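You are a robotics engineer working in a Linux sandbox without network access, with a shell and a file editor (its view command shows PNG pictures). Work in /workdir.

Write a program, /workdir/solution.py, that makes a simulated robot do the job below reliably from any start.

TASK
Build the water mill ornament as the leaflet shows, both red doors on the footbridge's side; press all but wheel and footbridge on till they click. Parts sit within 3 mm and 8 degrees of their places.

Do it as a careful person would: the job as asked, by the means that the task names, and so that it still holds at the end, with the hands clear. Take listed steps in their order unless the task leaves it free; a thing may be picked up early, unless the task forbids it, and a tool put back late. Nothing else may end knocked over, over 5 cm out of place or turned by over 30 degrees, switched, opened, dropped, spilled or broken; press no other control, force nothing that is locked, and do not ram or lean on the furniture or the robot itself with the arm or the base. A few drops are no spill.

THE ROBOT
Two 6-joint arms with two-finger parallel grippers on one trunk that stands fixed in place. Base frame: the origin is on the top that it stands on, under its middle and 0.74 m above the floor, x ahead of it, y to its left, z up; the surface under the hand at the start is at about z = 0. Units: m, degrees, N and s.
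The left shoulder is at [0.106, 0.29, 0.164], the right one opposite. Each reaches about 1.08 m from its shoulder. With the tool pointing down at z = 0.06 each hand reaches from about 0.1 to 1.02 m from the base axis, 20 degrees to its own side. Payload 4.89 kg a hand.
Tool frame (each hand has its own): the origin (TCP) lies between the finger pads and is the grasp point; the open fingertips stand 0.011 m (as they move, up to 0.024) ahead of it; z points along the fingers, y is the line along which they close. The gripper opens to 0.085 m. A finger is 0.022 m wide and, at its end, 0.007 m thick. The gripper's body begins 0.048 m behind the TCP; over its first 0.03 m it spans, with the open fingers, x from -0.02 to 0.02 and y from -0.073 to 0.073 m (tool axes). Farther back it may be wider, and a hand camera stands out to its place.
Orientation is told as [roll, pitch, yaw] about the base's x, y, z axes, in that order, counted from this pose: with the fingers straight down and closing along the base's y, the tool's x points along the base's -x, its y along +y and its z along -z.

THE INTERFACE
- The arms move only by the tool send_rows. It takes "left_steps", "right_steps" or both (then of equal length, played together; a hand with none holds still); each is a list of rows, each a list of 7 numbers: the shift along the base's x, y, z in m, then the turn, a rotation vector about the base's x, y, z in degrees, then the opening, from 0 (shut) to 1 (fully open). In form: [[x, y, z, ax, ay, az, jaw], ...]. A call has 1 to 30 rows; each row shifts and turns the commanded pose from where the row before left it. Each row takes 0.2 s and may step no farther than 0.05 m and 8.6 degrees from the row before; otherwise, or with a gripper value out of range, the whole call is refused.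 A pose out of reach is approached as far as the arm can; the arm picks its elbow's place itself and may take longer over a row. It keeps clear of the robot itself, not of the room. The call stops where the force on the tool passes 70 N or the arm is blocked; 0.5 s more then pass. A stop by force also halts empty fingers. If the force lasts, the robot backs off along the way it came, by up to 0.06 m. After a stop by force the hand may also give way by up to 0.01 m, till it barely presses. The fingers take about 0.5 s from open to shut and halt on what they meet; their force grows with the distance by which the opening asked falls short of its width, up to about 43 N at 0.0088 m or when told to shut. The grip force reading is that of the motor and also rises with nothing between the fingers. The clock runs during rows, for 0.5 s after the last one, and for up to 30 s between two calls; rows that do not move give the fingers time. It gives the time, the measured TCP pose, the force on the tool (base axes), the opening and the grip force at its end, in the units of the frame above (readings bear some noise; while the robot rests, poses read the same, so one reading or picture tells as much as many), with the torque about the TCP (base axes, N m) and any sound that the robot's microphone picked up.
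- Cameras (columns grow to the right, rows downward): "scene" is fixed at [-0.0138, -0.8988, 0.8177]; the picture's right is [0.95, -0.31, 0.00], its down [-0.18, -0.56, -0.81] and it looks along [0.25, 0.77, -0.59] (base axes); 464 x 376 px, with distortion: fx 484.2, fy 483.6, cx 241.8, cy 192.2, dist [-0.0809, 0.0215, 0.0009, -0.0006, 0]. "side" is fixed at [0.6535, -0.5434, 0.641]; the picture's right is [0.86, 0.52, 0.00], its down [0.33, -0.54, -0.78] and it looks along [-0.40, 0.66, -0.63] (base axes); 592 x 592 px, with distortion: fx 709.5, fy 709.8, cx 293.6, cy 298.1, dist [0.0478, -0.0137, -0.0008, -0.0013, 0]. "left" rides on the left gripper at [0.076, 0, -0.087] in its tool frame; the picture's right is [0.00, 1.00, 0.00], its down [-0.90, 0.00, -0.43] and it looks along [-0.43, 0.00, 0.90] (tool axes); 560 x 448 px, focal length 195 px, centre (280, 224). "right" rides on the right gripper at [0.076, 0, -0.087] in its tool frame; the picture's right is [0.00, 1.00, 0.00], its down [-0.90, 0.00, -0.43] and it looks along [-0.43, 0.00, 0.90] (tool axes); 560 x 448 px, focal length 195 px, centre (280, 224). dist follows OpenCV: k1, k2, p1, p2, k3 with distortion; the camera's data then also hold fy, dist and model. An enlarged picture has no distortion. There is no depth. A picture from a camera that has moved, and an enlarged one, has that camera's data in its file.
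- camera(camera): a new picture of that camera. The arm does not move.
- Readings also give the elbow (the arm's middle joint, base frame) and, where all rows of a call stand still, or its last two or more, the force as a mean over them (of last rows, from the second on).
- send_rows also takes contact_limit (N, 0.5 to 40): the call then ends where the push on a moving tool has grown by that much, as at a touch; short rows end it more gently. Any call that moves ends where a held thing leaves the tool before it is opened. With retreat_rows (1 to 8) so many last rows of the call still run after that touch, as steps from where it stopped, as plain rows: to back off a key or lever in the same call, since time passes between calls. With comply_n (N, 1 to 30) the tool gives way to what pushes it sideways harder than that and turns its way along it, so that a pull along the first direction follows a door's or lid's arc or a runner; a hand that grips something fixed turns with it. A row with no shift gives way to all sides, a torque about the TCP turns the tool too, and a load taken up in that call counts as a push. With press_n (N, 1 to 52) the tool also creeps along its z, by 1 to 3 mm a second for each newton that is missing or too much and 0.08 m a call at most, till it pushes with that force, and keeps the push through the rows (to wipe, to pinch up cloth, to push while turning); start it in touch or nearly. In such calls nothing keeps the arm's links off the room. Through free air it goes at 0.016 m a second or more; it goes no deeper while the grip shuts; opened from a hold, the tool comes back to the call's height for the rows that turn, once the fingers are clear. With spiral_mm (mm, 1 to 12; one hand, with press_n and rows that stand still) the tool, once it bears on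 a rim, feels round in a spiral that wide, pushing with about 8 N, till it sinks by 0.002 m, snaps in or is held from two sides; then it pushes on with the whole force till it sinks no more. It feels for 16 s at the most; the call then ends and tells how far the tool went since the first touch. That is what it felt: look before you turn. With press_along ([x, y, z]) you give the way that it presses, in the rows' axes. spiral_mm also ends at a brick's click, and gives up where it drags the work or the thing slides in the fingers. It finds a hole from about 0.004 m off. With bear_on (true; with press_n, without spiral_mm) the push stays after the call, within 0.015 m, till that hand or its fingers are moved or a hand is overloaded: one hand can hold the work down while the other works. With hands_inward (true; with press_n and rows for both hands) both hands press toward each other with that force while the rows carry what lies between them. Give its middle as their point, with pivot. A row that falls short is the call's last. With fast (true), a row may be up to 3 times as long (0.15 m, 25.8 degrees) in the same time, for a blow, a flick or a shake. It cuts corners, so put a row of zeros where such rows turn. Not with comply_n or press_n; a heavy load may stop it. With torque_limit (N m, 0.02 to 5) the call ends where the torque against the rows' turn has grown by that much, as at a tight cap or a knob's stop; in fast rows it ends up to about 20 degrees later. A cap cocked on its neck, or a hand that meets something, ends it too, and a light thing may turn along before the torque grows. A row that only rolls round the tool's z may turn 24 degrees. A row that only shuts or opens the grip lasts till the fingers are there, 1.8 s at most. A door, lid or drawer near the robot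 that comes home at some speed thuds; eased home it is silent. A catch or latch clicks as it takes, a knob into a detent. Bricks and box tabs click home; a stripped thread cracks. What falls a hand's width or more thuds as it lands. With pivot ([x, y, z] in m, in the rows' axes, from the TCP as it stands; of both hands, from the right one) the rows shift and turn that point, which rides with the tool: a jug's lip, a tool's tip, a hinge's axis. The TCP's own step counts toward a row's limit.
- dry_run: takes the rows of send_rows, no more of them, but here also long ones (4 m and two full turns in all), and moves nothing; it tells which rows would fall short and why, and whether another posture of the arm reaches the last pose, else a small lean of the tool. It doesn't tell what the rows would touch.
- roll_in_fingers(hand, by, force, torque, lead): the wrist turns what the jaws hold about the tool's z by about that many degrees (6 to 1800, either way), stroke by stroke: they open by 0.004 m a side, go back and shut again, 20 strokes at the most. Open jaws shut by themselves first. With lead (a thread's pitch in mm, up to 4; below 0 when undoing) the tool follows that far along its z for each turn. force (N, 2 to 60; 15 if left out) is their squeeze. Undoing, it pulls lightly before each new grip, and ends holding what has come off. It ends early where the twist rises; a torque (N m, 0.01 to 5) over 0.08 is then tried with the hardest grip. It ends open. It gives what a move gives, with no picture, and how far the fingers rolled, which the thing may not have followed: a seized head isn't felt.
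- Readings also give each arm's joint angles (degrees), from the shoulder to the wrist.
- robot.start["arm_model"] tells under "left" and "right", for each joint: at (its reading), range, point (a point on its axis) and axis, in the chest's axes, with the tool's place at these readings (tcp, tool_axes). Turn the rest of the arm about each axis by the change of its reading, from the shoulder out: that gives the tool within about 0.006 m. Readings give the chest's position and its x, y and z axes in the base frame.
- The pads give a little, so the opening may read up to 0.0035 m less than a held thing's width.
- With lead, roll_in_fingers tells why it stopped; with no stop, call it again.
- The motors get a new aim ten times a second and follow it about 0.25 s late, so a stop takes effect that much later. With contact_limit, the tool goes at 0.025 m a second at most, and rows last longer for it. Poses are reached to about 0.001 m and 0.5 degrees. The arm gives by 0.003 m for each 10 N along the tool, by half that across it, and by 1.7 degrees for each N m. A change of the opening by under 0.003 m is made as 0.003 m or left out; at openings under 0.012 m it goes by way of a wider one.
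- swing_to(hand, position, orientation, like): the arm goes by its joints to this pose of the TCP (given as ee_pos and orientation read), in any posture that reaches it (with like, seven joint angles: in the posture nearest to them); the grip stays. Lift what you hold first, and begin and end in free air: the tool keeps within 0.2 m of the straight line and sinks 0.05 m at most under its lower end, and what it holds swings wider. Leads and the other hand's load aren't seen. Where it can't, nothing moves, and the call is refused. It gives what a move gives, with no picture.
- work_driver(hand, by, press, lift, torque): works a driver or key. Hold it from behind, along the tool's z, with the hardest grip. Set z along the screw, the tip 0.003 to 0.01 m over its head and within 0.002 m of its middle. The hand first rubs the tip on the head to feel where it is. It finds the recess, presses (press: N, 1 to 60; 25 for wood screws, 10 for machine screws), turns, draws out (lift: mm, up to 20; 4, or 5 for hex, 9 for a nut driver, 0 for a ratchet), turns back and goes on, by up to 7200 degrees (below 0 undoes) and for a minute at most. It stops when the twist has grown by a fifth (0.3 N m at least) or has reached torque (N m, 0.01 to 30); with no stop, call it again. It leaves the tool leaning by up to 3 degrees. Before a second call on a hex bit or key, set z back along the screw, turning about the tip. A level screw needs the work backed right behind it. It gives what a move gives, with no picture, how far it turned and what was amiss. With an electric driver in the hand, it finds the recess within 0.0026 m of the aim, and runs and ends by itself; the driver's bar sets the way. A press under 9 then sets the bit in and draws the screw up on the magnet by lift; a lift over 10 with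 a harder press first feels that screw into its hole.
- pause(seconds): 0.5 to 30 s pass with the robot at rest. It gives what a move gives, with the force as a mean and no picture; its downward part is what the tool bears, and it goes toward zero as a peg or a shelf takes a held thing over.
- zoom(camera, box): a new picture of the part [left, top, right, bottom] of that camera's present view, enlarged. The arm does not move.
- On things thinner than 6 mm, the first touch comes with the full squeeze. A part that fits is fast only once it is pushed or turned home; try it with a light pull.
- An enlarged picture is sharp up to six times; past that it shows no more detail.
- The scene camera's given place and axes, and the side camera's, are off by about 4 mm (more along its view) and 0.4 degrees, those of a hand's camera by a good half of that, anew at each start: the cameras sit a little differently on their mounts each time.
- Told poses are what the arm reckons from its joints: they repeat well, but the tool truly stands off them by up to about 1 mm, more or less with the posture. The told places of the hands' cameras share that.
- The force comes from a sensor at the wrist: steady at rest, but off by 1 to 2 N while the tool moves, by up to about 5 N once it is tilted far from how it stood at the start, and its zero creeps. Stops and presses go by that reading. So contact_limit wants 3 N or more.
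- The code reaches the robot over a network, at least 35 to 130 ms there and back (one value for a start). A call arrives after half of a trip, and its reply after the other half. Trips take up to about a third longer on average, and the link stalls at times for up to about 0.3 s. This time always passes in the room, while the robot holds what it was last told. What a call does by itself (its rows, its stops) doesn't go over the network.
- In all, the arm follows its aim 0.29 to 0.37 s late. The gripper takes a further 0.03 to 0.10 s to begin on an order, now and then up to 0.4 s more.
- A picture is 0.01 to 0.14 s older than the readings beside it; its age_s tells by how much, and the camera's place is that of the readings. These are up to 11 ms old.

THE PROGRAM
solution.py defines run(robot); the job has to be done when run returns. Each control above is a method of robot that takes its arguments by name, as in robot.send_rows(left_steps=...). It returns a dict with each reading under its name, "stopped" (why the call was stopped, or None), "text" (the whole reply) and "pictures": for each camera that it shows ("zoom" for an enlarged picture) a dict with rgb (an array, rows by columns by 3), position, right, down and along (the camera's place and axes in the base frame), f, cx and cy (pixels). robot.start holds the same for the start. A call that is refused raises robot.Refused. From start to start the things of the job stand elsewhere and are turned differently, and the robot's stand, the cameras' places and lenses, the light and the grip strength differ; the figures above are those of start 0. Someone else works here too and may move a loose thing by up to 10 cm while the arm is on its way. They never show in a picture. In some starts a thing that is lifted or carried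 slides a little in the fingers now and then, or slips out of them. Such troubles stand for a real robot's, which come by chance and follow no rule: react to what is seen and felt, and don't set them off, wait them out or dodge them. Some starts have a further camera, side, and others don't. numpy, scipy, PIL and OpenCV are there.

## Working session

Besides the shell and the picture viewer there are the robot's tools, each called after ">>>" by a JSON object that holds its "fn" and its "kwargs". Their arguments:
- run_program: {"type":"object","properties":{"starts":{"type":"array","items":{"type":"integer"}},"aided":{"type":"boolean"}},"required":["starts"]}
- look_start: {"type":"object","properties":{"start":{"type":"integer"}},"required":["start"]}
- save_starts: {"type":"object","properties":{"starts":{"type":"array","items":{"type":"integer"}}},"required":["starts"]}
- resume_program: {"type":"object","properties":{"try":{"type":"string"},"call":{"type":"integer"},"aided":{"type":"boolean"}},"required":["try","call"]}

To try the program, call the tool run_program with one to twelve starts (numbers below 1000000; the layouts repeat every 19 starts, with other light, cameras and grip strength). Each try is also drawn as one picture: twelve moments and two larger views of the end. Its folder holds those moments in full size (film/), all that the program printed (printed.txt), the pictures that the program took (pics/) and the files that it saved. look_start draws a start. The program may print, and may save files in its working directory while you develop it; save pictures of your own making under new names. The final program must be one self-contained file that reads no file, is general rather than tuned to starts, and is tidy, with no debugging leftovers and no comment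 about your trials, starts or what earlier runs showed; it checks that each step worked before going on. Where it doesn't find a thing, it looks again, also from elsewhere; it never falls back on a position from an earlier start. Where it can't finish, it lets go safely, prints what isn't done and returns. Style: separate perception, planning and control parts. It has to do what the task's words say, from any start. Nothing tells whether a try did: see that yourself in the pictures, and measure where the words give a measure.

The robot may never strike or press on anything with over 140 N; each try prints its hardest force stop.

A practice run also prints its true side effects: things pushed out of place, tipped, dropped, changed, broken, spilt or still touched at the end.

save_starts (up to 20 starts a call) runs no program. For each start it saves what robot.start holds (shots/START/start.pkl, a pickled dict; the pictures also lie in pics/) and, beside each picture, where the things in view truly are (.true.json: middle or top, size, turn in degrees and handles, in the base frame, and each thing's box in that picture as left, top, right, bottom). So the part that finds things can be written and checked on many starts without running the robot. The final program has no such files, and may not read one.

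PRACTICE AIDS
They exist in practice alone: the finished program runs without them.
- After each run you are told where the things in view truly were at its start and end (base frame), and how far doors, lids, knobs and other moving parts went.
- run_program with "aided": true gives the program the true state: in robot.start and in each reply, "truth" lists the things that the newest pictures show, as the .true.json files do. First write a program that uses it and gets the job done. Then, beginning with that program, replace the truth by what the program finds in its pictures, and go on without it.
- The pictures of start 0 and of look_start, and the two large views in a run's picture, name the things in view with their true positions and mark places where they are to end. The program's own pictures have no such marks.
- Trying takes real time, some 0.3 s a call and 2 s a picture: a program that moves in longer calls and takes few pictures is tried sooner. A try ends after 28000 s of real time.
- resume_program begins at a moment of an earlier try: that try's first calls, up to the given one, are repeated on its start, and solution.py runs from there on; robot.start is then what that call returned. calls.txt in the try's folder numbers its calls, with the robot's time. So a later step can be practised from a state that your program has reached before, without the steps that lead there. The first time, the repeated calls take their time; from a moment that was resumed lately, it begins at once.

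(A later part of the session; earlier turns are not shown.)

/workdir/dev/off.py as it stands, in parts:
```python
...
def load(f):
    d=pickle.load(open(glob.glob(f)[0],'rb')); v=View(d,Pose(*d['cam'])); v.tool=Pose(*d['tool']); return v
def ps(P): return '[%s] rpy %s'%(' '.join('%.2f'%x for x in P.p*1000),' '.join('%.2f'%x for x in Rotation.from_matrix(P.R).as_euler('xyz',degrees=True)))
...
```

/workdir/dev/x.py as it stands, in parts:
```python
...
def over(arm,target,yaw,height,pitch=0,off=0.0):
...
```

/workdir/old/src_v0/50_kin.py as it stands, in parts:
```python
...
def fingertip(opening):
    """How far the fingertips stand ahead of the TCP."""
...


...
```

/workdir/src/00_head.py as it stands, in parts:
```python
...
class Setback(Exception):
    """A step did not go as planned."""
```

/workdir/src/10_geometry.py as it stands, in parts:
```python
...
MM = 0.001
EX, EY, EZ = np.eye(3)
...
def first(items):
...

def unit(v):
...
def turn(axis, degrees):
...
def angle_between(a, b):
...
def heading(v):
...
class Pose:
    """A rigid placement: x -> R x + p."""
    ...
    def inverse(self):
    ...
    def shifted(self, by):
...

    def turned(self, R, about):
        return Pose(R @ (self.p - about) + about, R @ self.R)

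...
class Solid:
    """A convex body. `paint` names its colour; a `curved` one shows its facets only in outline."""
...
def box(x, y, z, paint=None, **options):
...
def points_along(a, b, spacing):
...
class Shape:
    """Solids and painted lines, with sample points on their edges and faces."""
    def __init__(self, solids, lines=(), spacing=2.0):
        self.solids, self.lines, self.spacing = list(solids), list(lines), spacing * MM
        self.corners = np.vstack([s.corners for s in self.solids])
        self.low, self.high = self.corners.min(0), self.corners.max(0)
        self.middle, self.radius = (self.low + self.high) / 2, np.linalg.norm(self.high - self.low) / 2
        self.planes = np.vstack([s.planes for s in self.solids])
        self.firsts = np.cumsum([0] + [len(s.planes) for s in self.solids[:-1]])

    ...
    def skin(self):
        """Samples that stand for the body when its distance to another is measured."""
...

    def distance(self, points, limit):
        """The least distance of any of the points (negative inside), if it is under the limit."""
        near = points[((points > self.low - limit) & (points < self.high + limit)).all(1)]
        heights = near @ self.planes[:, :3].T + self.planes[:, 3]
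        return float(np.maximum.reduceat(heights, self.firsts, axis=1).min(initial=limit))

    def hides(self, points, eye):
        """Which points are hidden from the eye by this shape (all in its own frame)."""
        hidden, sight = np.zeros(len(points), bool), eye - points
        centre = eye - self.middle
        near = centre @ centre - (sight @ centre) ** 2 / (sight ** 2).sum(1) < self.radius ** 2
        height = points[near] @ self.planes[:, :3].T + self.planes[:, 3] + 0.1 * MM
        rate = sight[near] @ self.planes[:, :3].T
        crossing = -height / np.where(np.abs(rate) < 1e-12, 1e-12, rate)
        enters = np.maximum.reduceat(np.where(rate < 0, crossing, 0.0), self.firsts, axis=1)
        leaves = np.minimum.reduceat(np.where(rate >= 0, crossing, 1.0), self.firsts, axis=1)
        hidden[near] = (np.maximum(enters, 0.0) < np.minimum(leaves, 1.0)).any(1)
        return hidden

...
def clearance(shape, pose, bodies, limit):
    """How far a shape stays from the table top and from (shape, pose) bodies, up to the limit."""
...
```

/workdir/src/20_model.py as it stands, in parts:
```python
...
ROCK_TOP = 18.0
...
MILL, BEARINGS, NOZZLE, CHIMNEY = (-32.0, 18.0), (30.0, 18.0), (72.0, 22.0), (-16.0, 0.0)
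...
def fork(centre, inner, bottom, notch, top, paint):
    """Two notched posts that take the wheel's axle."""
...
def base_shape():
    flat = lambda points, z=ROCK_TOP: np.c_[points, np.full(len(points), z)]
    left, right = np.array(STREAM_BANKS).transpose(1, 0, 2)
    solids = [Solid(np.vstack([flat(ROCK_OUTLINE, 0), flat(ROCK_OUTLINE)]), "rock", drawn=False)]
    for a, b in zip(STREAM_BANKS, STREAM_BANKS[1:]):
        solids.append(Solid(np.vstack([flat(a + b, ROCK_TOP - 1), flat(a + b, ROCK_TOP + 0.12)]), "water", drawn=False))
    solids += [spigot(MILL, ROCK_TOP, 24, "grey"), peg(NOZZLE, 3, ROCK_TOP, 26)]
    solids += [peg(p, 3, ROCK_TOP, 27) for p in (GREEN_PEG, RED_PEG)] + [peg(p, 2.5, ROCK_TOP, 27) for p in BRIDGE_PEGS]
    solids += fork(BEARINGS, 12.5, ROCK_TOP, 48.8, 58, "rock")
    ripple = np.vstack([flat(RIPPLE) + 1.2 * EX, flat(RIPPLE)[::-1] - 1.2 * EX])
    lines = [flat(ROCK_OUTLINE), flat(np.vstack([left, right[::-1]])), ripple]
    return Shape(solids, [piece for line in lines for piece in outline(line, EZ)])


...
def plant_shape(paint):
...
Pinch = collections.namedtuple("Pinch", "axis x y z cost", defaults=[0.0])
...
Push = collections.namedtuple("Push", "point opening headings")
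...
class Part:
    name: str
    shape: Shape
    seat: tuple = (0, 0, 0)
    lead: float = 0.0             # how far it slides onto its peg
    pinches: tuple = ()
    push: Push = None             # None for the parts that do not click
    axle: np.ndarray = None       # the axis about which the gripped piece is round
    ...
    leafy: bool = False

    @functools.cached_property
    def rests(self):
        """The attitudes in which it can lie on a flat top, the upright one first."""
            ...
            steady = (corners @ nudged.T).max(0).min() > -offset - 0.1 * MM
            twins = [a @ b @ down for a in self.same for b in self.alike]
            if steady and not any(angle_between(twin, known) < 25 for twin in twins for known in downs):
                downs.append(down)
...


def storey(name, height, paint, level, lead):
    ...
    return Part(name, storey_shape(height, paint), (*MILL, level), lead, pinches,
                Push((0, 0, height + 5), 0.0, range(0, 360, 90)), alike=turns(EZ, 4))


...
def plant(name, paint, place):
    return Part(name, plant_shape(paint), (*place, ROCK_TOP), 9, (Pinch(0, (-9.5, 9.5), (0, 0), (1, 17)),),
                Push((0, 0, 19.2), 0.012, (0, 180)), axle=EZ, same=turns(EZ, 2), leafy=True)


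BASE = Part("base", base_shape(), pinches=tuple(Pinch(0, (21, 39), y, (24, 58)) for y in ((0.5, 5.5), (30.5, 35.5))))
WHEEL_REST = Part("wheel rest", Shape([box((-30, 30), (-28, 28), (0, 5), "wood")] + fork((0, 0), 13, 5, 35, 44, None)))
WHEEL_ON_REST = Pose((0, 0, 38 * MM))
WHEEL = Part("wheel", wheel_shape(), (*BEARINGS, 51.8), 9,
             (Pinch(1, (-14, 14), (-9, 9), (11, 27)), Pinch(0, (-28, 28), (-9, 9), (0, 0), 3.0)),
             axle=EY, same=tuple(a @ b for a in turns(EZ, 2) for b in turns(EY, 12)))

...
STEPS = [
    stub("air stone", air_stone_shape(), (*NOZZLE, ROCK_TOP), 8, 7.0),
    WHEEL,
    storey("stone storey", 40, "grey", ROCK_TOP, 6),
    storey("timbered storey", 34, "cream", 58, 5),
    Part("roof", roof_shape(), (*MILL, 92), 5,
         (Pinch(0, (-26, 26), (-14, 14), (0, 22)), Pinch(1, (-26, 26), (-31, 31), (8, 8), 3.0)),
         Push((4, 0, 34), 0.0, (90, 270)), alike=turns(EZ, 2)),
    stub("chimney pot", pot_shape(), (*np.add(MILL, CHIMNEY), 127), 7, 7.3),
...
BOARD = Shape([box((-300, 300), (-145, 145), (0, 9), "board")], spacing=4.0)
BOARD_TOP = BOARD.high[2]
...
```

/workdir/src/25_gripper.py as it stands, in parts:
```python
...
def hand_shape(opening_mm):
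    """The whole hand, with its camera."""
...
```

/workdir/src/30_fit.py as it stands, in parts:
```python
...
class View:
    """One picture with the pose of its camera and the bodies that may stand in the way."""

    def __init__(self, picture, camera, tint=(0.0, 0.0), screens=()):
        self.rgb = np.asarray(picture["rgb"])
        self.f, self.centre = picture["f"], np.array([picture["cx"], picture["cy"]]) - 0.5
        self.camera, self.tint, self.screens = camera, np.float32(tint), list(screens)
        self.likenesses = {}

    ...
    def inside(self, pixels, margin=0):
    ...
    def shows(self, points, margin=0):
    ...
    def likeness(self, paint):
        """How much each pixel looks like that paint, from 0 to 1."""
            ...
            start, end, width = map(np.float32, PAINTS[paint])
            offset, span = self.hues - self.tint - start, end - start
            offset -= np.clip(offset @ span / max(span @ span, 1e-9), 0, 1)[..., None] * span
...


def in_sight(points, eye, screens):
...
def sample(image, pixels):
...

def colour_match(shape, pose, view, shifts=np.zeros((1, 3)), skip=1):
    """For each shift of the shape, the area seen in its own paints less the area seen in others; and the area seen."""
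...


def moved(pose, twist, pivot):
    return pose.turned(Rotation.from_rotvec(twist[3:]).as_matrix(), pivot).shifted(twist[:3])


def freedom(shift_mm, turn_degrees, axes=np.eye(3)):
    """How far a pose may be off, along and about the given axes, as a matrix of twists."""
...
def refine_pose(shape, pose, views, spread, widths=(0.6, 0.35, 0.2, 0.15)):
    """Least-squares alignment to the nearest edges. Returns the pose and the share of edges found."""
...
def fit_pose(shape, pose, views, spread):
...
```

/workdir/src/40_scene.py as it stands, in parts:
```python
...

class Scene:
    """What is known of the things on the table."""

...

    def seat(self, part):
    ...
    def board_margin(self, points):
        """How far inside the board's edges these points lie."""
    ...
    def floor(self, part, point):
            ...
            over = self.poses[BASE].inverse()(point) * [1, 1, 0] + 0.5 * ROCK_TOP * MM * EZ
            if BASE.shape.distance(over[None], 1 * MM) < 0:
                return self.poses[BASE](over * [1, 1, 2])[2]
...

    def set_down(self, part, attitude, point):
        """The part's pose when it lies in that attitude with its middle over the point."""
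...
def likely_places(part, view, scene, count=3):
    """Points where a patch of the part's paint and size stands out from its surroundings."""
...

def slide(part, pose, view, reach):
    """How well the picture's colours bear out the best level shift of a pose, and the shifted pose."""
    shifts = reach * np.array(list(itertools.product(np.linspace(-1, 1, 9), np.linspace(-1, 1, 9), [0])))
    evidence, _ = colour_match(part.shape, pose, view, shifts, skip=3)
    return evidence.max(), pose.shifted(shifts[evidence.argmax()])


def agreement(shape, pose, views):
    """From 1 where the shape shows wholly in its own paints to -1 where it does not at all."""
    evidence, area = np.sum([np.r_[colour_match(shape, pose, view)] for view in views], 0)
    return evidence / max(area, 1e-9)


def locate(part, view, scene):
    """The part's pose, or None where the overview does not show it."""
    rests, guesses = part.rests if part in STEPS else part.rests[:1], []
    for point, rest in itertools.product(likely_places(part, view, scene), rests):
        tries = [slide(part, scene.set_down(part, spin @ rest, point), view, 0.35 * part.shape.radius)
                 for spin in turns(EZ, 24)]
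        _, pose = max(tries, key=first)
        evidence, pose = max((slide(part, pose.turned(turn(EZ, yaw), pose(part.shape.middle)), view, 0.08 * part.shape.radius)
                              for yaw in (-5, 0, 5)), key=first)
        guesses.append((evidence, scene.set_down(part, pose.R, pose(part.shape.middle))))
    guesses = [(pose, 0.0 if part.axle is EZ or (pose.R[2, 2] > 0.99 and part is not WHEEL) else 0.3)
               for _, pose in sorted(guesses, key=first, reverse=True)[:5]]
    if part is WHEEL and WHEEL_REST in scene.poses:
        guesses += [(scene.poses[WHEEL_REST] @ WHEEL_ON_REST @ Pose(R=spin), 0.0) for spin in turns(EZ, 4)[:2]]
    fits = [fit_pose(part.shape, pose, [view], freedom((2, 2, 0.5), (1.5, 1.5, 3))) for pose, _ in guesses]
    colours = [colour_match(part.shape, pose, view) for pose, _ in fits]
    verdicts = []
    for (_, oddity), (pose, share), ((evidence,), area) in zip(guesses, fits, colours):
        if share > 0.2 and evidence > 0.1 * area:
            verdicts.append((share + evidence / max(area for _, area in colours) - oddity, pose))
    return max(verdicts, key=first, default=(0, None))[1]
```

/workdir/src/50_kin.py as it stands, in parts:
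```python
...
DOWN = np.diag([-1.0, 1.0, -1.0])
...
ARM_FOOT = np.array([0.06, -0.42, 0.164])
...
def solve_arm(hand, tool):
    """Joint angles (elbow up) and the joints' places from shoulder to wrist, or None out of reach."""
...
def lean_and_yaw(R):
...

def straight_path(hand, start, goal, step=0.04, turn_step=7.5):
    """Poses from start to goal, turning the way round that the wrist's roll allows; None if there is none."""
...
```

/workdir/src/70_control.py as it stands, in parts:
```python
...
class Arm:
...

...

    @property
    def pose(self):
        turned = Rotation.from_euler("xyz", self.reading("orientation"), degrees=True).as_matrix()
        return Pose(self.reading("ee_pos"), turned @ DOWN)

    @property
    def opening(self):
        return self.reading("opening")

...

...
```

View /workdir/view/s0.png

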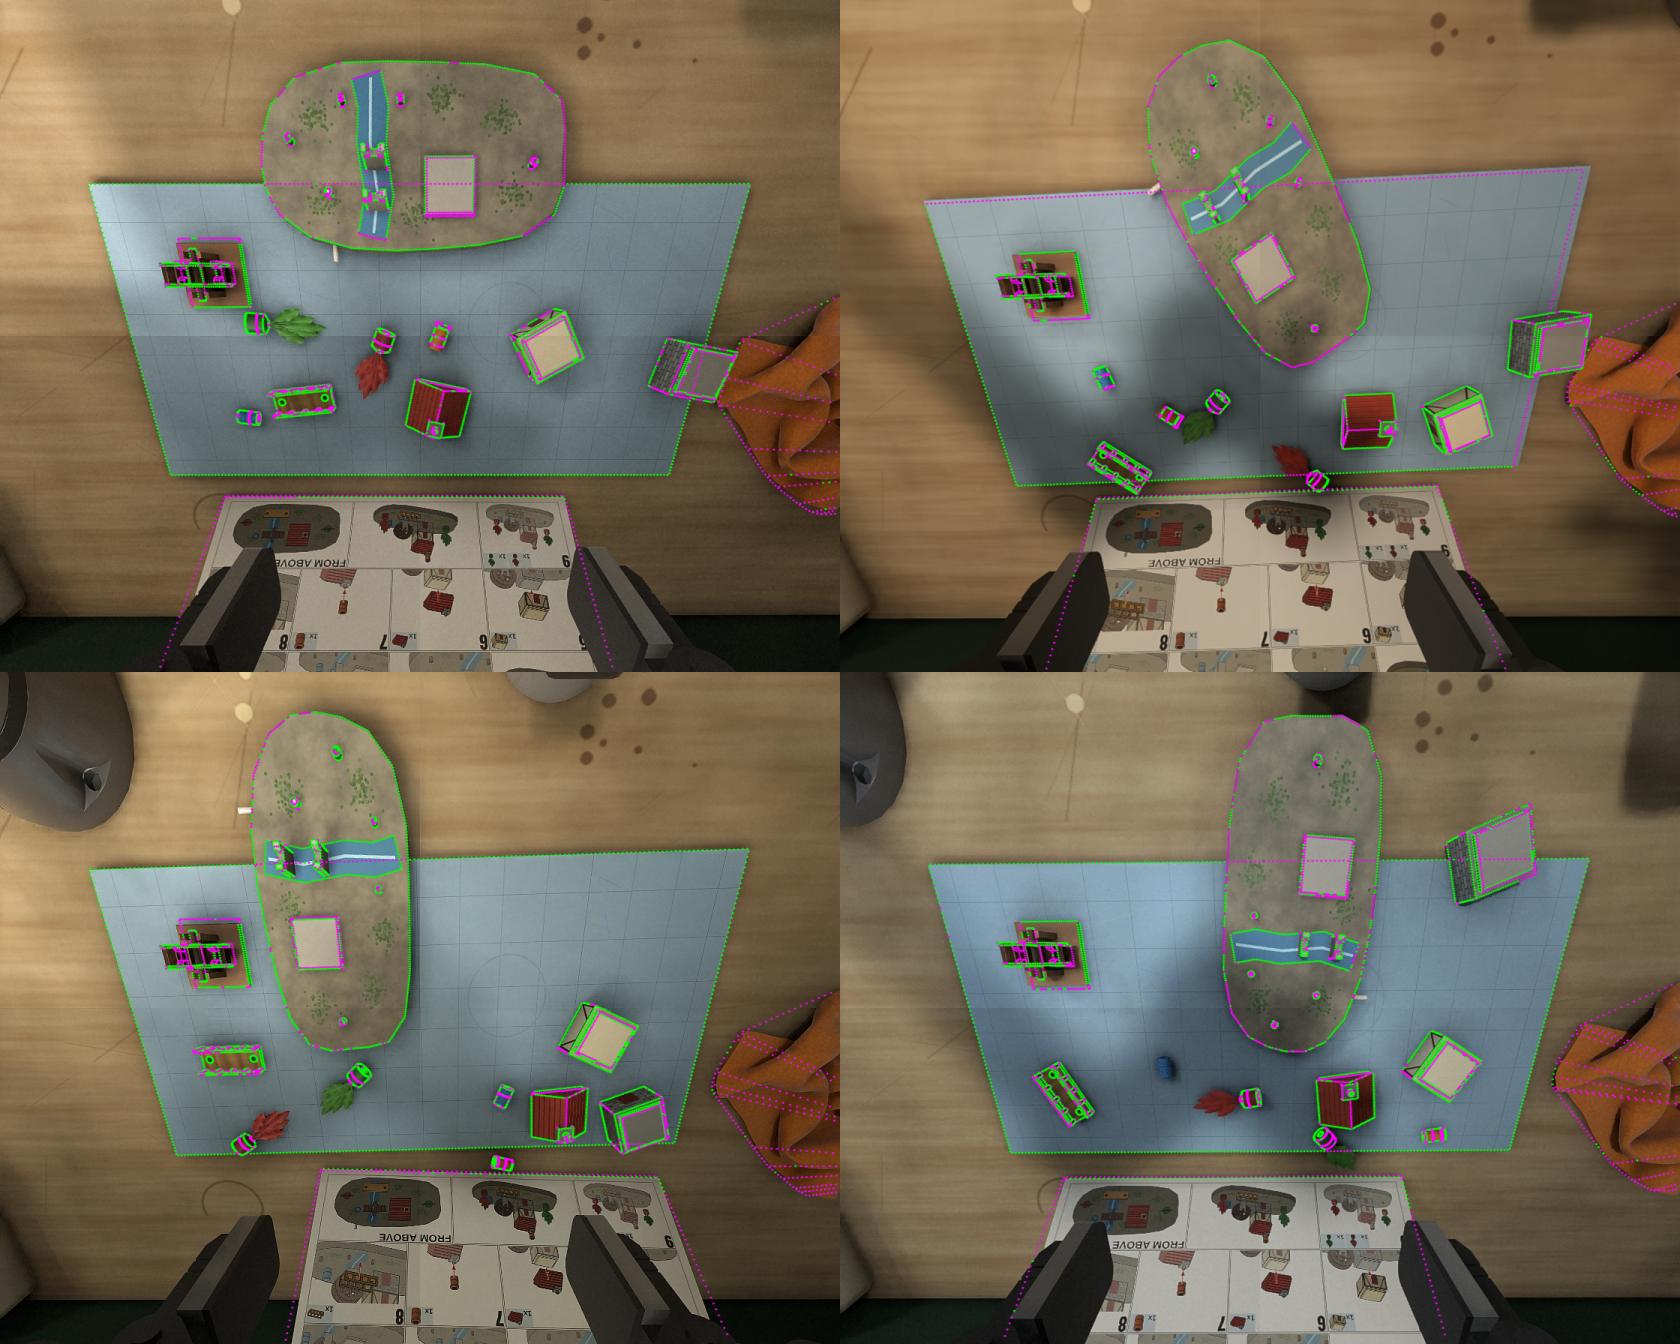

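```bash
cd /workdir && python3 - <<'E'
s=open('/workdir/src/30_fit.py').read()
i,j=s.index('def colour_match'),s.index('def moved(')
s=s[:i]+'''def paint_match(shape, pose, view, shifts=np.zeros((1, 3)), skip=1):
    """For each paint of a shape (rows) and each shift: the area that shows in that paint less the area
    that should and does not. Also the area that should."""
    swatches, eye = shape.swatches, pose.inverse()(view.camera.p)
    sight = eye - swatches.points
    areas = (sight * swatches.normals).sum(1) / np.linalg.norm(sight, axis=1) * swatches.area * skip
    index = np.flatnonzero(areas > 0)[::skip]
    index = index[~shape.hides(swatches.points[index], eye)]
    index = index[view.shows(pose(swatches.points[index]))]
    slides = view.pixels(pose(shape.middle) + shifts) - view.pixels(pose(shape.middle))
    evidence, area = np.zeros((len(shape.paints), len(shifts))), np.zeros(len(shape.paints))
    for row, paint in enumerate(shape.paints):
        own = index[swatches.paints[index] == paint]
        if len(own):
            pixels = view.pixels(pose(swatches.points[own]))[None] + slides[:, None]
            evidence[row], area[row] = (2 * sample(view.likeness(paint), pixels) - 1) @ areas[own], areas[own].sum()
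    return evidence, area


def paint_tally(shape, pose, views):
    """Evidence and area of each paint, summed over the views."""
    matches = [paint_match(shape, pose, view) for view in views]
    return sum(evidence[:, 0] for evidence, _ in matches), sum(area for _, area in matches)


def agreement(shape, pose, views):
    """From 1 where the shape shows wholly in its own paints to -1 where it does not at all."""
    evidence, area = paint_tally(shape, pose, views)
    return evidence.sum() / (area.sum() + 20 * MM ** 2)


'''+s[j:]
s=s.replace('''    def __init__(self, picture, camera, tint=(0.0, 0.0), screens=()):
        self.rgb = np.asarray(picture["rgb"])
        self.f, self.centre = picture["f"], np.array([picture["cx"], picture["cy"]]) - 0.5
        self.camera, self.tint, self.screens = camera, np.float32(tint), list(screens)
''','''    def __init__(self, picture, tool, mount, tint, screens=()):
        self.rgb = np.asarray(picture["rgb"])
        self.f, self.centre = picture["f"], np.array([picture["cx"], picture["cy"]]) - 0.5
        self.tool, self.camera = tool, tool @ mount
        self.tint, self.screens = tint, list(screens)
''').replace('self.hues - self.tint - start','self.hues - np.float32(self.tint) - start')
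open('/workdir/src/30_fit.py','w').write(s)

s=open('/workdir/src/10_geometry.py').read()
s=s.replace('''        self.firsts = np.cumsum''','''        self.paints = sorted({s.paint for s in self.solids if s.paint})
        self.firsts = np.cumsum''')
i,j=s.index('    def distance(self'),s.index('    def hides(')
s=s[:i]+'''    def distances(self, points):
        """How far each point (in the shape's frame) is from it, at least; negative inside."""
        return np.maximum.reduceat(points @ self.planes[:, :3].T + self.planes[:, 3], self.firsts, axis=1).min(1)

    def distance(self, points, limit):
        """The least distance of any of the points, if it is under the limit."""
        near = ((points > self.low - limit) & (points < self.high + limit)).all(1)
        return float(self.distances(points[near]).min(initial=limit))

'''+s[j:]
s=s.replace('''    def turned(self, R, about):''','''    def backed(self, distance):
        """The same pose, drawn back along its own z."""
        return self.shifted(-distance * self.R[:, 2])

    def turned(self, R, about):''')
open('/workdir/src/10_geometry.py','w').write(s)

s=open('/workdir/src/20_model.py').read()
s=s.replace('''    solids += fork(BEARINGS, 12.5, ROCK_TOP, 48.8, 58, "rock")
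''','''    solids += fork(BEARINGS, 12.5, ROCK_TOP, 48.8, 58, "rock") + [box((69, 75), (55, 75), (6, 12), drawn=False)]
''')
s=s.replace('''    return Part(name, plant_shape(paint), (*place, ROCK_TOP), 9, (Pinch(0, (-9.5, 9.5), (0, 0), (1, 17)),),
                Push((0, 0, 19.2), 0.012, (0, 180)), axle=EZ, same=turns(EZ, 2), leafy=True)
''','''    pinches = (Pinch(0, (-9.5, 9.5), (0, 0), (1, 17)), Pinch(1, (0, 0), (-9.5, 9.5), (1, 17)))
    return Part(name, plant_shape(paint), (*place, ROCK_TOP), 9, pinches, Push((0, 0, 19.2), 12, (0, 180)),
                axle=EZ, same=turns(EZ, 2), leafy=True)
''').replace('), 0.0, range(','), 0, range(').replace('34), 0.0, (90','34), 0, (90')
s=s.replace("axle=EY, same=tuple(a @ b for a in turns(EZ, 2) for b in turns(EY, 12)))","axle=EY, same=turns(EZ, 2))")
s=s.replace('''            twins = [a @ b @ down for a in self.same for b in self.alike]
''','''            twins = [a @ b @ c @ down for a in self.same for b in self.alike for c in self.spins]
''').replace('''    @functools.cached_property
    def rests(self):''','''    @property
    def spins(self):
        """Turns about the axle, where they change nothing."""
        return turns(EZ, 1) if self.axle is None or self.leafy else turns(self.axle, 12)

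    @functools.cached_property
    def rests(self):''')
open('/workdir/src/20_model.py','w').write(s)

s=open('/workdir/src/40_scene.py').read()
i=s.index('def slide(')
s=s[:i]+'''def slide(part, pose, view, reach):
    """How well the picture's colours bear out the best level shift of a pose, and the shifted pose."""
    shifts = reach * np.array(list(itertools.product(np.linspace(-1, 1, 9), np.linspace(-1, 1, 9), [0])))
    evidence = paint_match(part.shape, pose, view, shifts, skip=3)[0].sum(0)
    return evidence.max(), pose.shifted(shifts[evidence.argmax()])


def guesses_at(part, points, view, scene):
    """The poses at rest near these points that suit the colours best, each with how unusual it is."""
    radius, found = part.shape.radius, []
    for point, rest in itertools.product(points, part.rests if part in STEPS else part.rests[:1]):
        _, pose = max((slide(part, scene.set_down(part, spin @ rest, point), view, 0.35 * radius)
                       for spin in turns(EZ, 24)), key=first)
        evidence, pose = max((slide(part, pose.turned(turn(EZ, yaw), pose(part.shape.middle)), view, 0.08 * radius)
                              for yaw in (-5, 0, 5)), key=first)
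        found.append((evidence, scene.set_down(part, pose.R, pose(part.shape.middle))))
    guesses = [Guess(pose, 0.0 if part.axle is EZ or (pose.R[2, 2] > 0.99 and part is not WHEEL) else 0.3, AT_REST)
               for evidence, pose in sorted(found, key=first, reverse=True)[:5] if evidence > 0]
    if part is WHEEL and WHEEL_REST in scene.poses:
        cradled = scene.poses[WHEEL_REST] @ WHEEL_ON_REST
        guesses += [Guess(Pose(cradled.p, turn(EZ, heading(cradled.R[:, k]))), 0.05, ANYHOW) for k in (0, 1)]
    return guesses


def best_guess(part, guesses, views):
    """The guess that the views bear out best, fitted to them; None if they bear out none."""
    fits = [(guess, *fit_pose(part.shape, guess.pose, views, guess.spread)) for guess in guesses]
    tallies = [np.sum(paint_tally(part.shape, pose, views), 1) for _, pose, _ in fits]
    verdicts = [(share + evidence / max(area for _, area in tallies) - guess.oddity, guess._replace(pose=pose))
                for (guess, pose, share), (evidence, area) in zip(fits, tallies)
                if evidence > 0.05 * area and share + evidence / area > 0.45]
    return max(verdicts, key=first, default=(0, None))[1]


def locate(part, view, scene):
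    """The part's pose, or None where the overview does not show it."""
    guesses = guesses_at(part, likely_places(part, view, scene), view, scene)
    best = best_guess(part, [guess._replace(spread=ROUGHLY) for guess in guesses], [view])
    return best and best.pose


def still_there(part, pose, view):
    """False where the overview shows the part's place and the part is not in it."""
    evidence, area = np.sum(paint_tally(part.shape, pose, [view]), 1)
    if area < 0.25 * part.shape.radius ** 2:
        return True
    better, _ = slide(part, pose, view, 0.012)
    return evidence > 0 and evidence > better - 0.3 * area


def identify(part, views, scene):
    """The part's exact pose from close views of its known place, and whether the way round is certain."""
    known = scene.poses[part]
    guesses = [Guess(known, 0.04, ANYHOW)] + guesses_at(part, [known(part.shape.middle)], views[0], scene)
    best = best_guess(part, guesses, views)
    if best is None:
        return None, False
    verdicts = []
    for alike in part.alike:
        twin = best.pose @ Pose().turned(alike, part.shape.middle)
        pose, share = fit_pose(part.shape, twin, views, best.spread)
        evidence, area = paint_tally(part.shape, pose, views)
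        weakest = (evidence / (area + 40 * MM ** 2)).min()
        verdicts.append((share + (weakest if len(area) > 1 else 0), weakest, pose))
    (merit, weakest, pose), *others = sorted(verdicts, key=first, reverse=True)
    if part.leafy:
        pose = with_leaves_fitted(part, pose, views)
    return pose, not others or (weakest > 0.2 and merit > others[0][0] + 0.05)


def with_leaves_fitted(part, pose, views):
    """The plant's pose, turned about its stem to suit the leaves."""
    for spins in (np.arange(0, 360, 6), np.arange(-9, 9.1, 1)):
        poses = [pose @ Pose(R=turn(EZ, spin)) for spin in spins]
        scores = np.array([paint_tally(part.shape, turned, views)[0].sum() for turned in poses])
        pose = poses[ndimage.gaussian_filter1d(scores, 1.0).argmax()]
    return pose


def pinpoint(part, pose, view):
    """A known pose, put right sideways by one close view; None if the part is no longer there."""
    found, share = fit_pose(part.shape, pose, [view], freedom((1.2, 1.2, 0.1), (0.1, 0.1, 0.8)))
    return found if share + agreement(part.shape, found, [view]) > 0.5 and found.gap(pose)[0] < 4 * MM else None


def place_in_hand(part, held, view):
    """Where a gripped part sits in the hand: as it was taken, unless the picture clearly shows it has slid."""
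    tool, pose = view.tool, view.tool @ held
    across = np.cross(tool.R[:, 1], EZ)
    axes = np.c_[unit(across), tool.R[:, 1], unit(np.cross(across, tool.R[:, 1]))]
    _, as_taken = refine_pose(part.shape, pose, [view], freedom(0.25, 0.4))
    slid, share = fit_pose(part.shape, pose, [view], freedom((1.0, 0.2, 3.0), (0.3, 4.0, 0.3), axes))
    return tool.inverse() @ slid if share > as_taken + 0.1 and agreement(part.shape, slid, [view]) > 0 else held
'''
s=s.replace('''class Scene:''','''Guess = collections.namedtuple("Guess", "pose oddity spread")
AT_REST = freedom((1.5, 1.5, 0.15), (0.3, 0.3, 3))
ROUGHLY = freedom((2, 2, 0.5), (1.5, 1.5, 3))
ANYHOW = freedom((2, 2, 2), (5, 5, 3))


class Scene:''',1)
s=s.replace('''            if BASE.shape.distance(over[None], 1 * MM) < 0:''','''            if BASE.shape.distances(over[None])[0] < 0:''')
open('/workdir/src/40_scene.py','w').write(s)
E
cat > src/55_plan.py <<'E'
# ---------------------------------------------------------------------------
# Planning: grips, places to put things, viewpoints and paths
# ---------------------------------------------------------------------------

HANDS = ("right", "left")
PARKED = {"left": Pose((0.42, 0.31, 0.6), DOWN), "right": Pose((0.42, -0.31, 0.6), DOWN)}
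STANDOFF, HOVER = 0.07, 0.022
COMFORT, LIMB_RADIUS, HEADROOM = 4 * MM, 0.056, 0.015
BARRED = 1e6

# `tool` is the tool's pose in the part's frame while the part is at `start`; `width` and `gap` are in mm.
Grip = collections.namedtuple("Grip", "cost start tool width gap")
Move = collections.namedtuple("Move", "cost hand part grip goal")


@functools.lru_cache(maxsize=None)
def parked_arm(hand):
    """Bodies that stand for an arm while it waits."""
    places = np.vstack([ARM_FOOT * [1, -1 if hand == "left" else 1, 0], solve_arm(hand, PARKED[hand])[1]]) / MM
    cube = np.array(list(itertools.product((-55, 55), repeat=3)))
    links = [Solid(np.vstack([a + cube, b + cube])) for a, b in zip(places, places[1:])]
    return [(Shape(links, spacing=12.0), Pose()), (hand_shape(85), PARKED[hand])]


@functools.lru_cache(maxsize=None)
def pad_places(pinch):
    """Every way to lay the pads on a pinch: tool axes, fingertips' middle, cost, and a label for near-equal ways."""
    ranges, closing = np.array([pinch.x, pinch.y, pinch.z], float), np.eye(3)[pinch.axis]
    half = np.diff(ranges)[:, 0] / 2 * (1 - closing)
    patch = np.unique(list(itertools.product(*np.linspace(-half, half, 15).T)), axis=0)
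    rows = []
    for number, spin in enumerate(turns(closing, 48)):
        along = spin @ np.roll(closing, 1)
        across = np.cross(closing, along)
        u, w = patch @ across, patch @ along
        sides = 2.0 * np.arange(-int(u.max() / 2) - 3, int(u.max() / 2) + 4)
        side, depth = (grid.reshape(-1, 1) for grid in np.meshgrid(sides, np.arange(w.min() + 2, w.max() + 12, 0.5)))
        touched = (np.abs(u - side) < 9.5) & (w < depth - 1.5) & (w > depth - 36)
        share = touched / np.maximum(touched.sum(1, keepdims=True), 1)
        mean_u, mean_w = share @ u, share @ w
        span = np.sqrt(12 * np.maximum(share @ (u * u + w * w) - mean_u ** 2 - mean_w ** 2, 0))
        side, depth = side[:, 0], depth[:, 0]
        cost = 20 / (span + 0.1) + 0.05 * np.abs(mean_u - side) + 0.04 * np.hypot(mean_u, mean_w) + 0.015 * (depth - w.min())
        label = (number * 40 + np.rint(side / 6) + 20) * 40 + np.rint(depth / 4) + 20
        tips = (ranges.mean(1) + side[:, None] * across + depth[:, None] * along) * MM
        axes = np.broadcast_to(np.c_[across, closing, along], (len(tips), 3, 3))
        rows.append([column[span > 3.5] for column in (axes, tips, cost + pinch.cost, label)])
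    return [np.concatenate(column) for column in zip(*rows)]


def levelled(part, pose):
    """Equal poses of a round part in which its pinches lie level; the pose itself for other parts."""
    if part.axle is None:
        return [pose]
    up = pose.R[2]
    if abs(up @ part.axle) > 0.85:
        return [pose @ Pose(R=spin) for spin in part.spins]
    x = unit(np.cross(part.axle, up))
    return [pose @ Pose(R=np.c_[x, np.cross(EZ, x), EZ] if part.axle is EZ else np.c_[x, EY, np.cross(x, EY)])]


def grips_between(part, start, goal, seating):
    """Grips that keep the fingers off the floor and the hand steep enough at both poses, best first."""
    grips = []
    for pinch, pose in itertools.product(part.pinches, levelled(part, start)):
        axes, tips, cost, labels = pad_places(pinch)
        width = float(np.diff((pinch.x, pinch.y, pinch.z)[pinch.axis])[0])
        for end, seated in ((pose, False), (goal, seating)):
            rise = end.R[2] @ axes
            lean = np.degrees(np.arccos(np.clip(-rise[:, 2], -1, 1)))
            height = (tips @ end.R[2] - (part.shape.corners @ end.R[2]).min()) / MM
            height -= np.abs(rise[:, :2]) @ [11, width / 2 + 12]
            cost = cost + (lean / (14 if seated else 35)) ** 2 + BARRED * ((lean > 61) | (height < 1.1))
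            cost = cost + (0.25 * np.maximum(5 - height, 0) if seated else 0.15 * np.maximum(2.5 - height, 0))
        order = np.flatnonzero(cost < 16)
        order = order[np.argsort(cost[order])]
        for k in order[np.unique(labels[order], return_index=True)[1]]:
            tool = Pose(tips[k], axes[k]).backed(fingertip(width * MM))
            grips += [Grip(cost[k] + extra, pose, tool @ Pose(R=flip), width, gap)
                      for flip in turns(EZ, 2) for gap, extra in ((5, 0.0), (2.5, 0.7))]
    return sorted(grips, key=first)[:1500]


class Planner:
    """Chooses among the ways to do a thing in the scene as it is known."""

    def __init__(self, scene):
        self.scene = scene
        self.hand = HANDS[0]
        self.mishaps = []

    def reaches(self, hand, tool, bodies, opening_mm=85):
        """Whether the arm can take this pose with its links clear of everything."""
        arm = solve_arm(hand, tool)
        if arm is None or abs(arm[0][5]) > 171 or arm[1][3:, 2].min() < LIMB_RADIUS + 0.02:
            return False
        idle = parked_arm(HANDS[hand == HANDS[0]])
        limbs = np.vstack([points_along(a, b, 0.03) for a, b in zip(arm[1][2:], arm[1][3:])] + [arm[1][3:]])
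        return (all(shape.distance(pose.inverse()(limbs), LIMB_RADIUS) >= LIMB_RADIUS for shape, pose in bodies + idle)
                and clearance(hand_shape(opening_mm), tool, idle, HEADROOM) >= HEADROOM)

    def strain(self, hand, tool, shut, wide, bodies):
        """The cost of working at a tool pose, with the fingers between two openings (mm)."""
        shut, wide = hand_shape(round(shut)), hand_shape(round(wide))
        tests = ((wide, tool), (shut, tool), (wide, tool.backed(STANDOFF / 2)), (wide, tool.backed(STANDOFF)))
        if solve_arm(hand, tool) is None or any(clearance(*test, bodies, 1 * MM) < 0.8 * MM for test in tests):
            return BARRED
        if not all(self.reaches(hand, pose, bodies) for pose in (tool, tool.backed(STANDOFF))):
            return BARRED
        room = clearance(wide, tool.shifted(COMFORT * EZ), bodies, COMFORT)
        repeats = sum(hand == other and np.all(np.less(tool.gap(pose), (0.02, 20))) for other, pose in self.mishaps)
        return 0.9 * (COMFORT - room) / MM + 2.5 * repeats

    def grip_strain(self, hand, grip, pose, bodies):
        return self.strain(hand, pose @ grip.tool, grip.width, grip.width + 2 * grip.gap, bodies)

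    def best_move(self, part, grips, goals, bodies, picks, hands=HANDS, onward=lambda goal: True):
        """The cheapest way to take a part with one of the grips to one of the goals; `picks` keeps what is tested."""
        best = Move(BARRED, None, part, None, None)
        for grip, hand in itertools.product(grips, sorted(hands, key=lambda hand: hand != self.hand)):
            if grip.cost > best.cost - 0.6:
                break
            cost = grip.cost + (0 if hand == self.hand else 4)
            if cost < best.cost and (hand, id(grip)) not in picks:
                own = clearance(hand_shape(round(grip.width + 2)), grip.start @ grip.tool, [(part.shape, grip.start)], MM)
                picks[hand, id(grip)] = self.grip_strain(hand, grip, grip.start, bodies) if own > 0.6 * MM else BARRED
            cost += picks.get((hand, id(grip)), BARRED)
            for swivel, goal in sorted(((grip.start.gap(goal)[1] / 400, goal) for goal in goals if cost < best.cost), key=first):
                if cost + swivel < best.cost:
                    total = cost + swivel + self.grip_strain(hand, grip, goal, bodies)
                    if total < best.cost and onward(goal):
                        best = Move(total, hand, part, grip, goal)
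        return best if best.hand else None

    def free_spots(self, part, bodies, count=4):
        """Points on the board with room round them, best first."""
        grid = np.array(list(itertools.product(np.arange(-0.26, 0.261, 0.02), np.arange(-0.1, 0.101, 0.02), [0.015])))
        points = self.scene.board(grid)
        room = np.min([shape.distances(pose.inverse()(points)) for shape, pose in bodies if shape is not BOARD], 0)
        away = np.linalg.norm(points - self.scene.poses[part].p, axis=1) + 2 * np.abs(grid[:, 0])
        cost = np.where(room > part.shape.radius + 0.008, away - 12 * np.minimum(room, part.shape.radius + 0.05), BARRED)
        spots = []
        while len(spots) < count and cost.min() < BARRED:
            spots.append(points[cost.argmin()])
            cost[np.linalg.norm(points - spots[-1], axis=1) < 0.06] = BARRED
        return spots

    def put_aside(self, part, start, bodies, rests, onward=lambda goal: True, keep_off=(), grips=None, hands=HANDS):
        """A move that leaves the part at a free spot, in the first of these attitudes that works."""
        for rest in rests:
            attitude = levelled(part, Pose(R=rest))[0]
            options, picks = grips or grips_between(part, start, attitude, False), {}
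            for spot in self.free_spots(part, bodies + list(keep_off)) if options else ():
                goals = [self.scene.set_down(part, spin @ attitude.R, spot) for spin in turns(EZ, 12)]
                move = self.best_move(part, options, goals, bodies, picks, hands, functools.cache(onward))
                if move:
                    return move
        return None

    def route(self, part, start, bodies, stops, limit=9):
        """The first move of a way to the part's seat that sets it down so many times in between."""
        if stops == 0:
            seats = [self.scene.seat(part) @ Pose(R=same) for same in part.same]
            grips = [grip for grip in grips_between(part, start, seats[0], True) if grip.cost < limit]
            return self.best_move(part, grips, seats, bodies, {})
        return self.put_aside(part, start, bodies, part.rests[:1] if stops == 1 and part is not WHEEL else part.rests,
                              lambda goal: self.route(part, goal, bodies, stops - 1))

    def next_move(self, part):
        """The next move towards seating a part; it may be one that takes a neighbour out of the way."""
        start, bodies = self.scene.poses[part], self.scene.bodies(part)
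        for stops, limit in ((0, 9), (1, 9), (2, 9), (0, 16)):
            move = self.route(part, start, bodies, stops, limit)
            if move:
                return move
        places = (start(part.shape.middle), self.scene.seat(part).p)
        loose = [other for other in STEPS if other in self.scene.poses and other not in self.scene.built + [part]]
        nearness = lambda other: other.shape.distances(self.scene.poses[other].inverse()(places)).min()
        for other in sorted(loose, key=nearness)[:3]:
            move = nearness(other) < 0.07 and self.clear_away(other, [(other.shape, self.scene.poses[other])])
            if move:
                return move
        raise Setback(f"no way to take the {part.name}")

    def clear_away(self, part, keep_off):
        return self.put_aside(part, self.scene.poses[part], self.scene.bodies(part), part.rests, keep_off=keep_off)

    def way_down(self, load):
        """Where the part in the hand can be left."""
        part, grip = load.part, load.grip._replace(tool=load.held.inverse())
        rests = sorted([grip.start.R] + part.rests, key=lambda rest: angle_between(rest[2], grip.start.R[2]))
        bodies = self.scene.bodies(part)
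        for rest, spot in itertools.product(rests, self.free_spots(part, bodies)):
            goals = [self.scene.set_down(part, spin @ rest, spot) for spin in turns(EZ, 12)]
            cost, goal = min(((self.grip_strain(self.hand, grip, goal, bodies), goal) for goal in goals), key=first)
            if cost < BARRED:
                return goal
        raise Setback(f"nowhere to put the {part.name} down")

    def pressing_pose(self, part):
        """The hand, and its pose with the fingertips on the seated part."""
        push, pose, options = part.push, self.scene.poses[part], []
        for hand, yaw, pitch in itertools.product(HANDS, push.headings, (0, 7, -7, 14, -14, 21, -21)):
            tool = Pose(pose(np.multiply(push.point, MM)), tool_turn(heading(pose.R[:, 0]) + yaw, pitch))
            tool = tool.backed(fingertip(push.opening * MM))
            cost = (pitch / 10) ** 2 + (0 if hand == self.hand else 4) + abs(lean_and_yaw(tool.R)[1]) / 200
            options.append((cost, hand, tool))
        best = (BARRED, None, None)
        for cost, hand, tool in sorted(options, key=first):
            if cost < best[0]:
                cost += self.strain(hand, tool, push.opening, push.opening, self.scene.bodies(part))
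                best = min(best, (cost, hand, tool), key=first)
        if best[1] is None:
            raise Setback(f"no way to press the {part.name}")
        return best[1:]

    def base_is_borne(self, pose, margin):
        """Whether the board lies under every point at which the base is pressed."""
        points = [(0, 0, 0)] + [part.seat for part in STEPS if part.push and part not in self.scene.clicked]
        return self.scene.board_margin(pose(np.multiply(points, MM))).min() > margin

    def base_move(self):
        """A low slide that brings the base onto the board, or a move that clears its way."""
        start, fixed = self.scene.poses[BASE], self.scene.bodies(BASE, *STEPS)
        loose = [part for part in STEPS if part in self.scene.poses and part not in self.scene.built]
        things = [(part.shape, self.scene.poses[part]) for part in loose] + [body for body in fixed if body[0] is not BOARD]
        points = [pose(shape.skin[::3]) for shape, pose in things]
        points = [np.vstack([own[own[:, 2] < 0.08], [9, 9, 0]]) * [1, 1, 0] for own in points]
        firsts, points = np.cumsum([0] + [len(own) for own in points[:-1]]), np.vstack(points)
        rim = ConvexHull(BASE.shape.corners[:, :2]).equations
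        gaps = lambda pose: np.minimum.reduceat((pose.inverse()(points)[:, :2] @ rim[:, :2].T + rim[:, 2]).max(1), firsts)
        slid = lambda shift, yaw: Pose((*(start.p[:2] + shift), BOARD_TOP), turn(EZ, heading(start.R[:, 0]) + yaw))
        tight, options = np.minimum(gaps(slid(0, 0)) - 1 * MM, 6 * MM), []
        for x, y, yaw in itertools.product(np.arange(-0.15, 0.181, 0.01), np.arange(-0.12, 0.121, 0.02), range(-90, 91, 10)):
            if self.base_is_borne(slid(np.array([x, y]), yaw), 0.018):
                way = [slid(np.array([x, y]) * share, yaw * share) for share in np.linspace(0, 1, 7)[1:]]
                room = np.array([gaps(pose) for pose in way])
                blocked = (room.min(0) < tight) | (room[-1] < 10 * MM)
                if not blocked[len(loose):].any():
                    crowding = np.clip(0.03 - room[-1], 0, 0.02).sum()
                    options.append((np.hypot(x, y) + abs(yaw) / 1200 + 0.08 * blocked.sum() + crowding, way, blocked))
        for _, way, blocked in sorted(options, key=first)[:40]:
            if blocked.any():
                move = self.clear_away(loose[blocked.argmax()], [(BASE.shape, pose) for pose in way])
            else:
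                move = self.best_move(BASE, grips_between(BASE, start, way[-1], True), way[-1:], self.scene.bodies(BASE), {})
            if move:
                return move
        raise Setback("no way to bring the base onto the board")

    def viewpoint(self, mount, tool, part, bearing):
        """A tool pose from which the camera sees the part from above and about that bearing."""
        pose, bodies = self.scene.poses[part], self.scene.bodies(part)
        middle, options = pose(part.shape.middle), []
        for off, out, up in itertools.product((0, 20, -20, 40, -40, 70, -70), (0.13, 0.08), (0.25, 0.3)):
            eye = middle + turn(EZ, bearing + off) @ EX * out + up * EZ
            hidden = 1 - in_sight(pose(part.shape.swatches.points[::20]) + MM * EZ, eye, bodies).mean()
            for R in (tool_turn(yaw) for yaw in range(0, 360, 30)):
                view = Pose(eye - R @ mount.p, R)
                x, y, z = (view @ mount).inverse()(middle)
                if abs(x / z) < 0.9 and -0.8 < y / z < 0.05:
                    cost = abs(off) / 25 - 25 * (out - up) + 8 * hidden + tool.gap(view)[1] / 150
                    options.append((cost, view))
        return next((view for _, view in sorted(options, key=first) if self.is_free(view)), None)

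    def is_free(self, tool):
        """Whether the working hand has ample room at this pose."""
        bodies = self.scene.bodies()
        return (self.reaches(self.hand, tool, bodies) and clearance(hand_shape(85), tool, bodies, HEADROOM) >= HEADROOM
                and not any(hand == self.hand and tool.gap(pose)[0] < 0.03 for hand, pose in self.mishaps))

    def crossing(self, start, goal, opening_mm, load):
        """Poses from above the start to above the goal that clear the tallest part and everything else."""
        bodies = self.scene.bodies(load and load.part)
        riders = [(hand_shape(opening_mm), Pose())] + ([(load.part.shape, load.held)] if load else [])
        tallest = max([0.08] + [pose(part.shape.corners)[:, 2].max() for part, pose in self.scene.poses.items()
                                if not load or part is not load.part])
        lowest = lambda tool: min((tool @ at)(shape.corners)[:, 2].min() for shape, at in riders)
        clear = lambda tool: all(clearance(shape, tool @ at, bodies, HEADROOM) > 0.008 for shape, at in riders)
        centre = self.scene.board.p
        for height in np.arange(0.1, 0.42, 0.02):
            ends = [Pose((*end.p[:2], max(height, end.p[2])), end.R) for end in (start, goal)]
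            detours = [[]] + [[Pose((*centre[:2], height + 0.03), tool_turn(lean_and_yaw(end.R)[1])) for end in ends]]
            for via in detours if min(map(lowest, ends)) > tallest + HEADROOM else ():
                path = path_through(self.hand, [ends[0]] + via + [ends[1]])
                if path and min(map(lowest, path)) > tallest + HEADROOM and all(map(clear, path[1:-1])):
                    if all(self.reaches(self.hand, tool, bodies) for tool in path[1:-1]):
                        return path
        raise Setback("no clear path")
E
python3 - <<'E'
s=open('/workdir/src/50_kin.py').read()
s+='''

def path_through(hand, poses, step=0.04, turn_step=7.5):
    legs = [straight_path(hand, a, b, step, turn_step) for a, b in zip(poses, poses[1:])]
    return None if None in legs else poses[:1] + [pose for leg in legs for pose in leg[1:]]
'''
s=s.replace("def straight_path(hand, start, goal, step=0.04, turn_step=7.5):","def straight_path(hand, start, goal, step, turn_step):")
open('/workdir/src/50_kin.py','w').write(s)
s=open('/workdir/dev/off.py').read()
s=s.replace("v=View(d,Pose(*d['cam'])); v.tool=Pose(*d['tool']); return v","T=Pose(*d['tool']); return View(d,T,T.inverse()@Pose(*d['cam']),d.get('tint',(0,0)))")
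open('/workdir/dev/off.py','w').write(s)
E
cd dev; OMP_NUM_THREADS=1 python3 t1.py
```

```text
25 board 1/1 leaf [1. 0.] 0 bas 6/1/0.42 whe 3/2/0.15 air 1/4/0.42 whe 2/2/0.60 sto 1/0/0.47 tim 2/1/0.53 roo 1/1/0.49 chi 1/1/0.26 foo 1/2/0.39 gre 1/0/0.60 red 1/-4/0.46 1 9.9s
19 board 3/4 leaf [3. 1.] 0 bas 6/1/0.46 whe 3/2/0.18 air 3/5/0.34 whe 4/1/0.53 sto 3/1/0.59 tim 3/1/0.54 roo 2/0/0.57 chi 4/-0/0.13 foo 2/1/0.38 gre 2/-2/0.51 red 2/0/0.31 1 3.6s
20 board 1/0 leaf [1. 1.] 1 bas 4/1/0.57 whe 2/3/0.13 air 2/-1/0.40 whe 2/0/0.66 sto 1/0/0.52 tim 2/2/0.63 roo 1/0/0.55 chi 2/5/0.34 foo 2/2/0.43 gre 1/-0/0.64 red 1/-0/0.57 1 3.8s
22 board 2/2 leaf [ 3. -1.] 0 bas 5/1/0.44 whe 4/3/0.22 air 2/-1/0.30 whe 4/1/0.63 sto 1/1/0.64 tim 1/1/0.57 roo 2/1/0.51 chi 186/3/0.27 foo 3/1/0.39 gre 4/-4/0.34 red 2/1/0.37 1 3.7s
23 board 2/3 leaf [4. 0.] -0 bas 6/1/0.46 whe 3/2/0.15 air 3/-5/0.36 whe 3/4/0.48 sto 3/1/0.56 tim 3/1/0.52 roo 4/1/0.52 chi 7/1/0.15 foo 4/1/0.44 gre 2/-2/0.54 red 4/-1/0.51 1 5.3s
24 board 3/5 leaf [1. 1.] -0 bas 7/1/0.37 whe 3/2/0.19 air 1/2/0.32 whe 4/1/0.52 sto 3/0/0.43 tim 3/0/0.53 roo 2/1/0.47 chi 1/-4/0.22 foo 2/1/0.39 gre 2/-4/0.36 red 3/0/0.45 1 5.1s
26 board 3/3 leaf [1. 0.] 0 bas 7/0/0.49 whe 3/3/0.17 air 3/0/0.40 whe 3/3/0.63 sto 3/0/0.59 tim 3/2/0.55 roo 2/0/0.57 chi 262/0/0.30 foo 2/1/0.29 gre 1/-5/0.38 red 2/-3/0.39 1 5.8s
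27 board 3/1 leaf [2. 1.] -1 bas 5/2/0.48 whe 2/2/0.21 air 3/-1/0.35 whe 2/1/0.63 sto 3/0/0.62 tim 3/2/0.61 roo 3/1/0.57 chi 535/-2/0.31 foo 1/3/0.29 gre 1/-1/0.58 red 2/-2/0.53 1 4.1s
28 board 1/1 leaf [1. 1.] -0 bas 5/2/0.48 whe 4/3/0.17 air 3/4/0.29 whe 3/0/0.49 sto 1/0/0.53 tim 1/1/0.58 roo 2/0/0.48 chi 340/2/0.30 foo 3/1/0.38 gre 3/-9/0.35 red 2/-1/0.55 1 3.7s
29 board 1/1 leaf [ 2. -1.] 0 bas 4/-0/0.43 whe 4/3/0.19 air 2/-3/0.36 whe 4/1/0.50 sto 5/1/0.58 tim 5/2/0.59 roo 4/0/0.64 chi 3/5/0.25 foo 4/3/0.59 gre 2/-2/0.49 red 4/-2/0.45 1 4.1s
31 board 1/1 leaf [3. 1.] -0 bas 6/0/0.38 whe 2/2/0.16 air 1/-1/0.33 whe 1/1/0.59 sto 7/-3/0.41 tim 3/3/0.44 roo 1/0/0.49 chi 198/-3/0.25 foo 1/1/0.23 gre 1/-0/0.44 red 2/-0/0.47 1 4.2s
33 board 3/4 leaf [ 4. -2.] -0 bas 5/1/0.47 whe 4/2/0.17 air 3/-7/0.31 whe 5/2/0.55 sto 2/1/0.54 tim 3/1/0.60 roo 3/0/0.55 chi 3/-2/0.41 foo 4/1/0.50 gre 3/-3/0.52 red 4/1/0.50 1 3.8s
34 board 2/3 leaf [ 1. -3.] 0 bas 7/1/0.51 whe 2/3/0.20 air 3/1/0.34 whe 2/0/0.50 sto 3/2/0.49 tim 3/1/0.53 roo 3/1/0.57 chi 2/3/0.35 foo 4/1/0.36 gre 5/5/0.35 red 3/-2/0.43 1 3.6s
```

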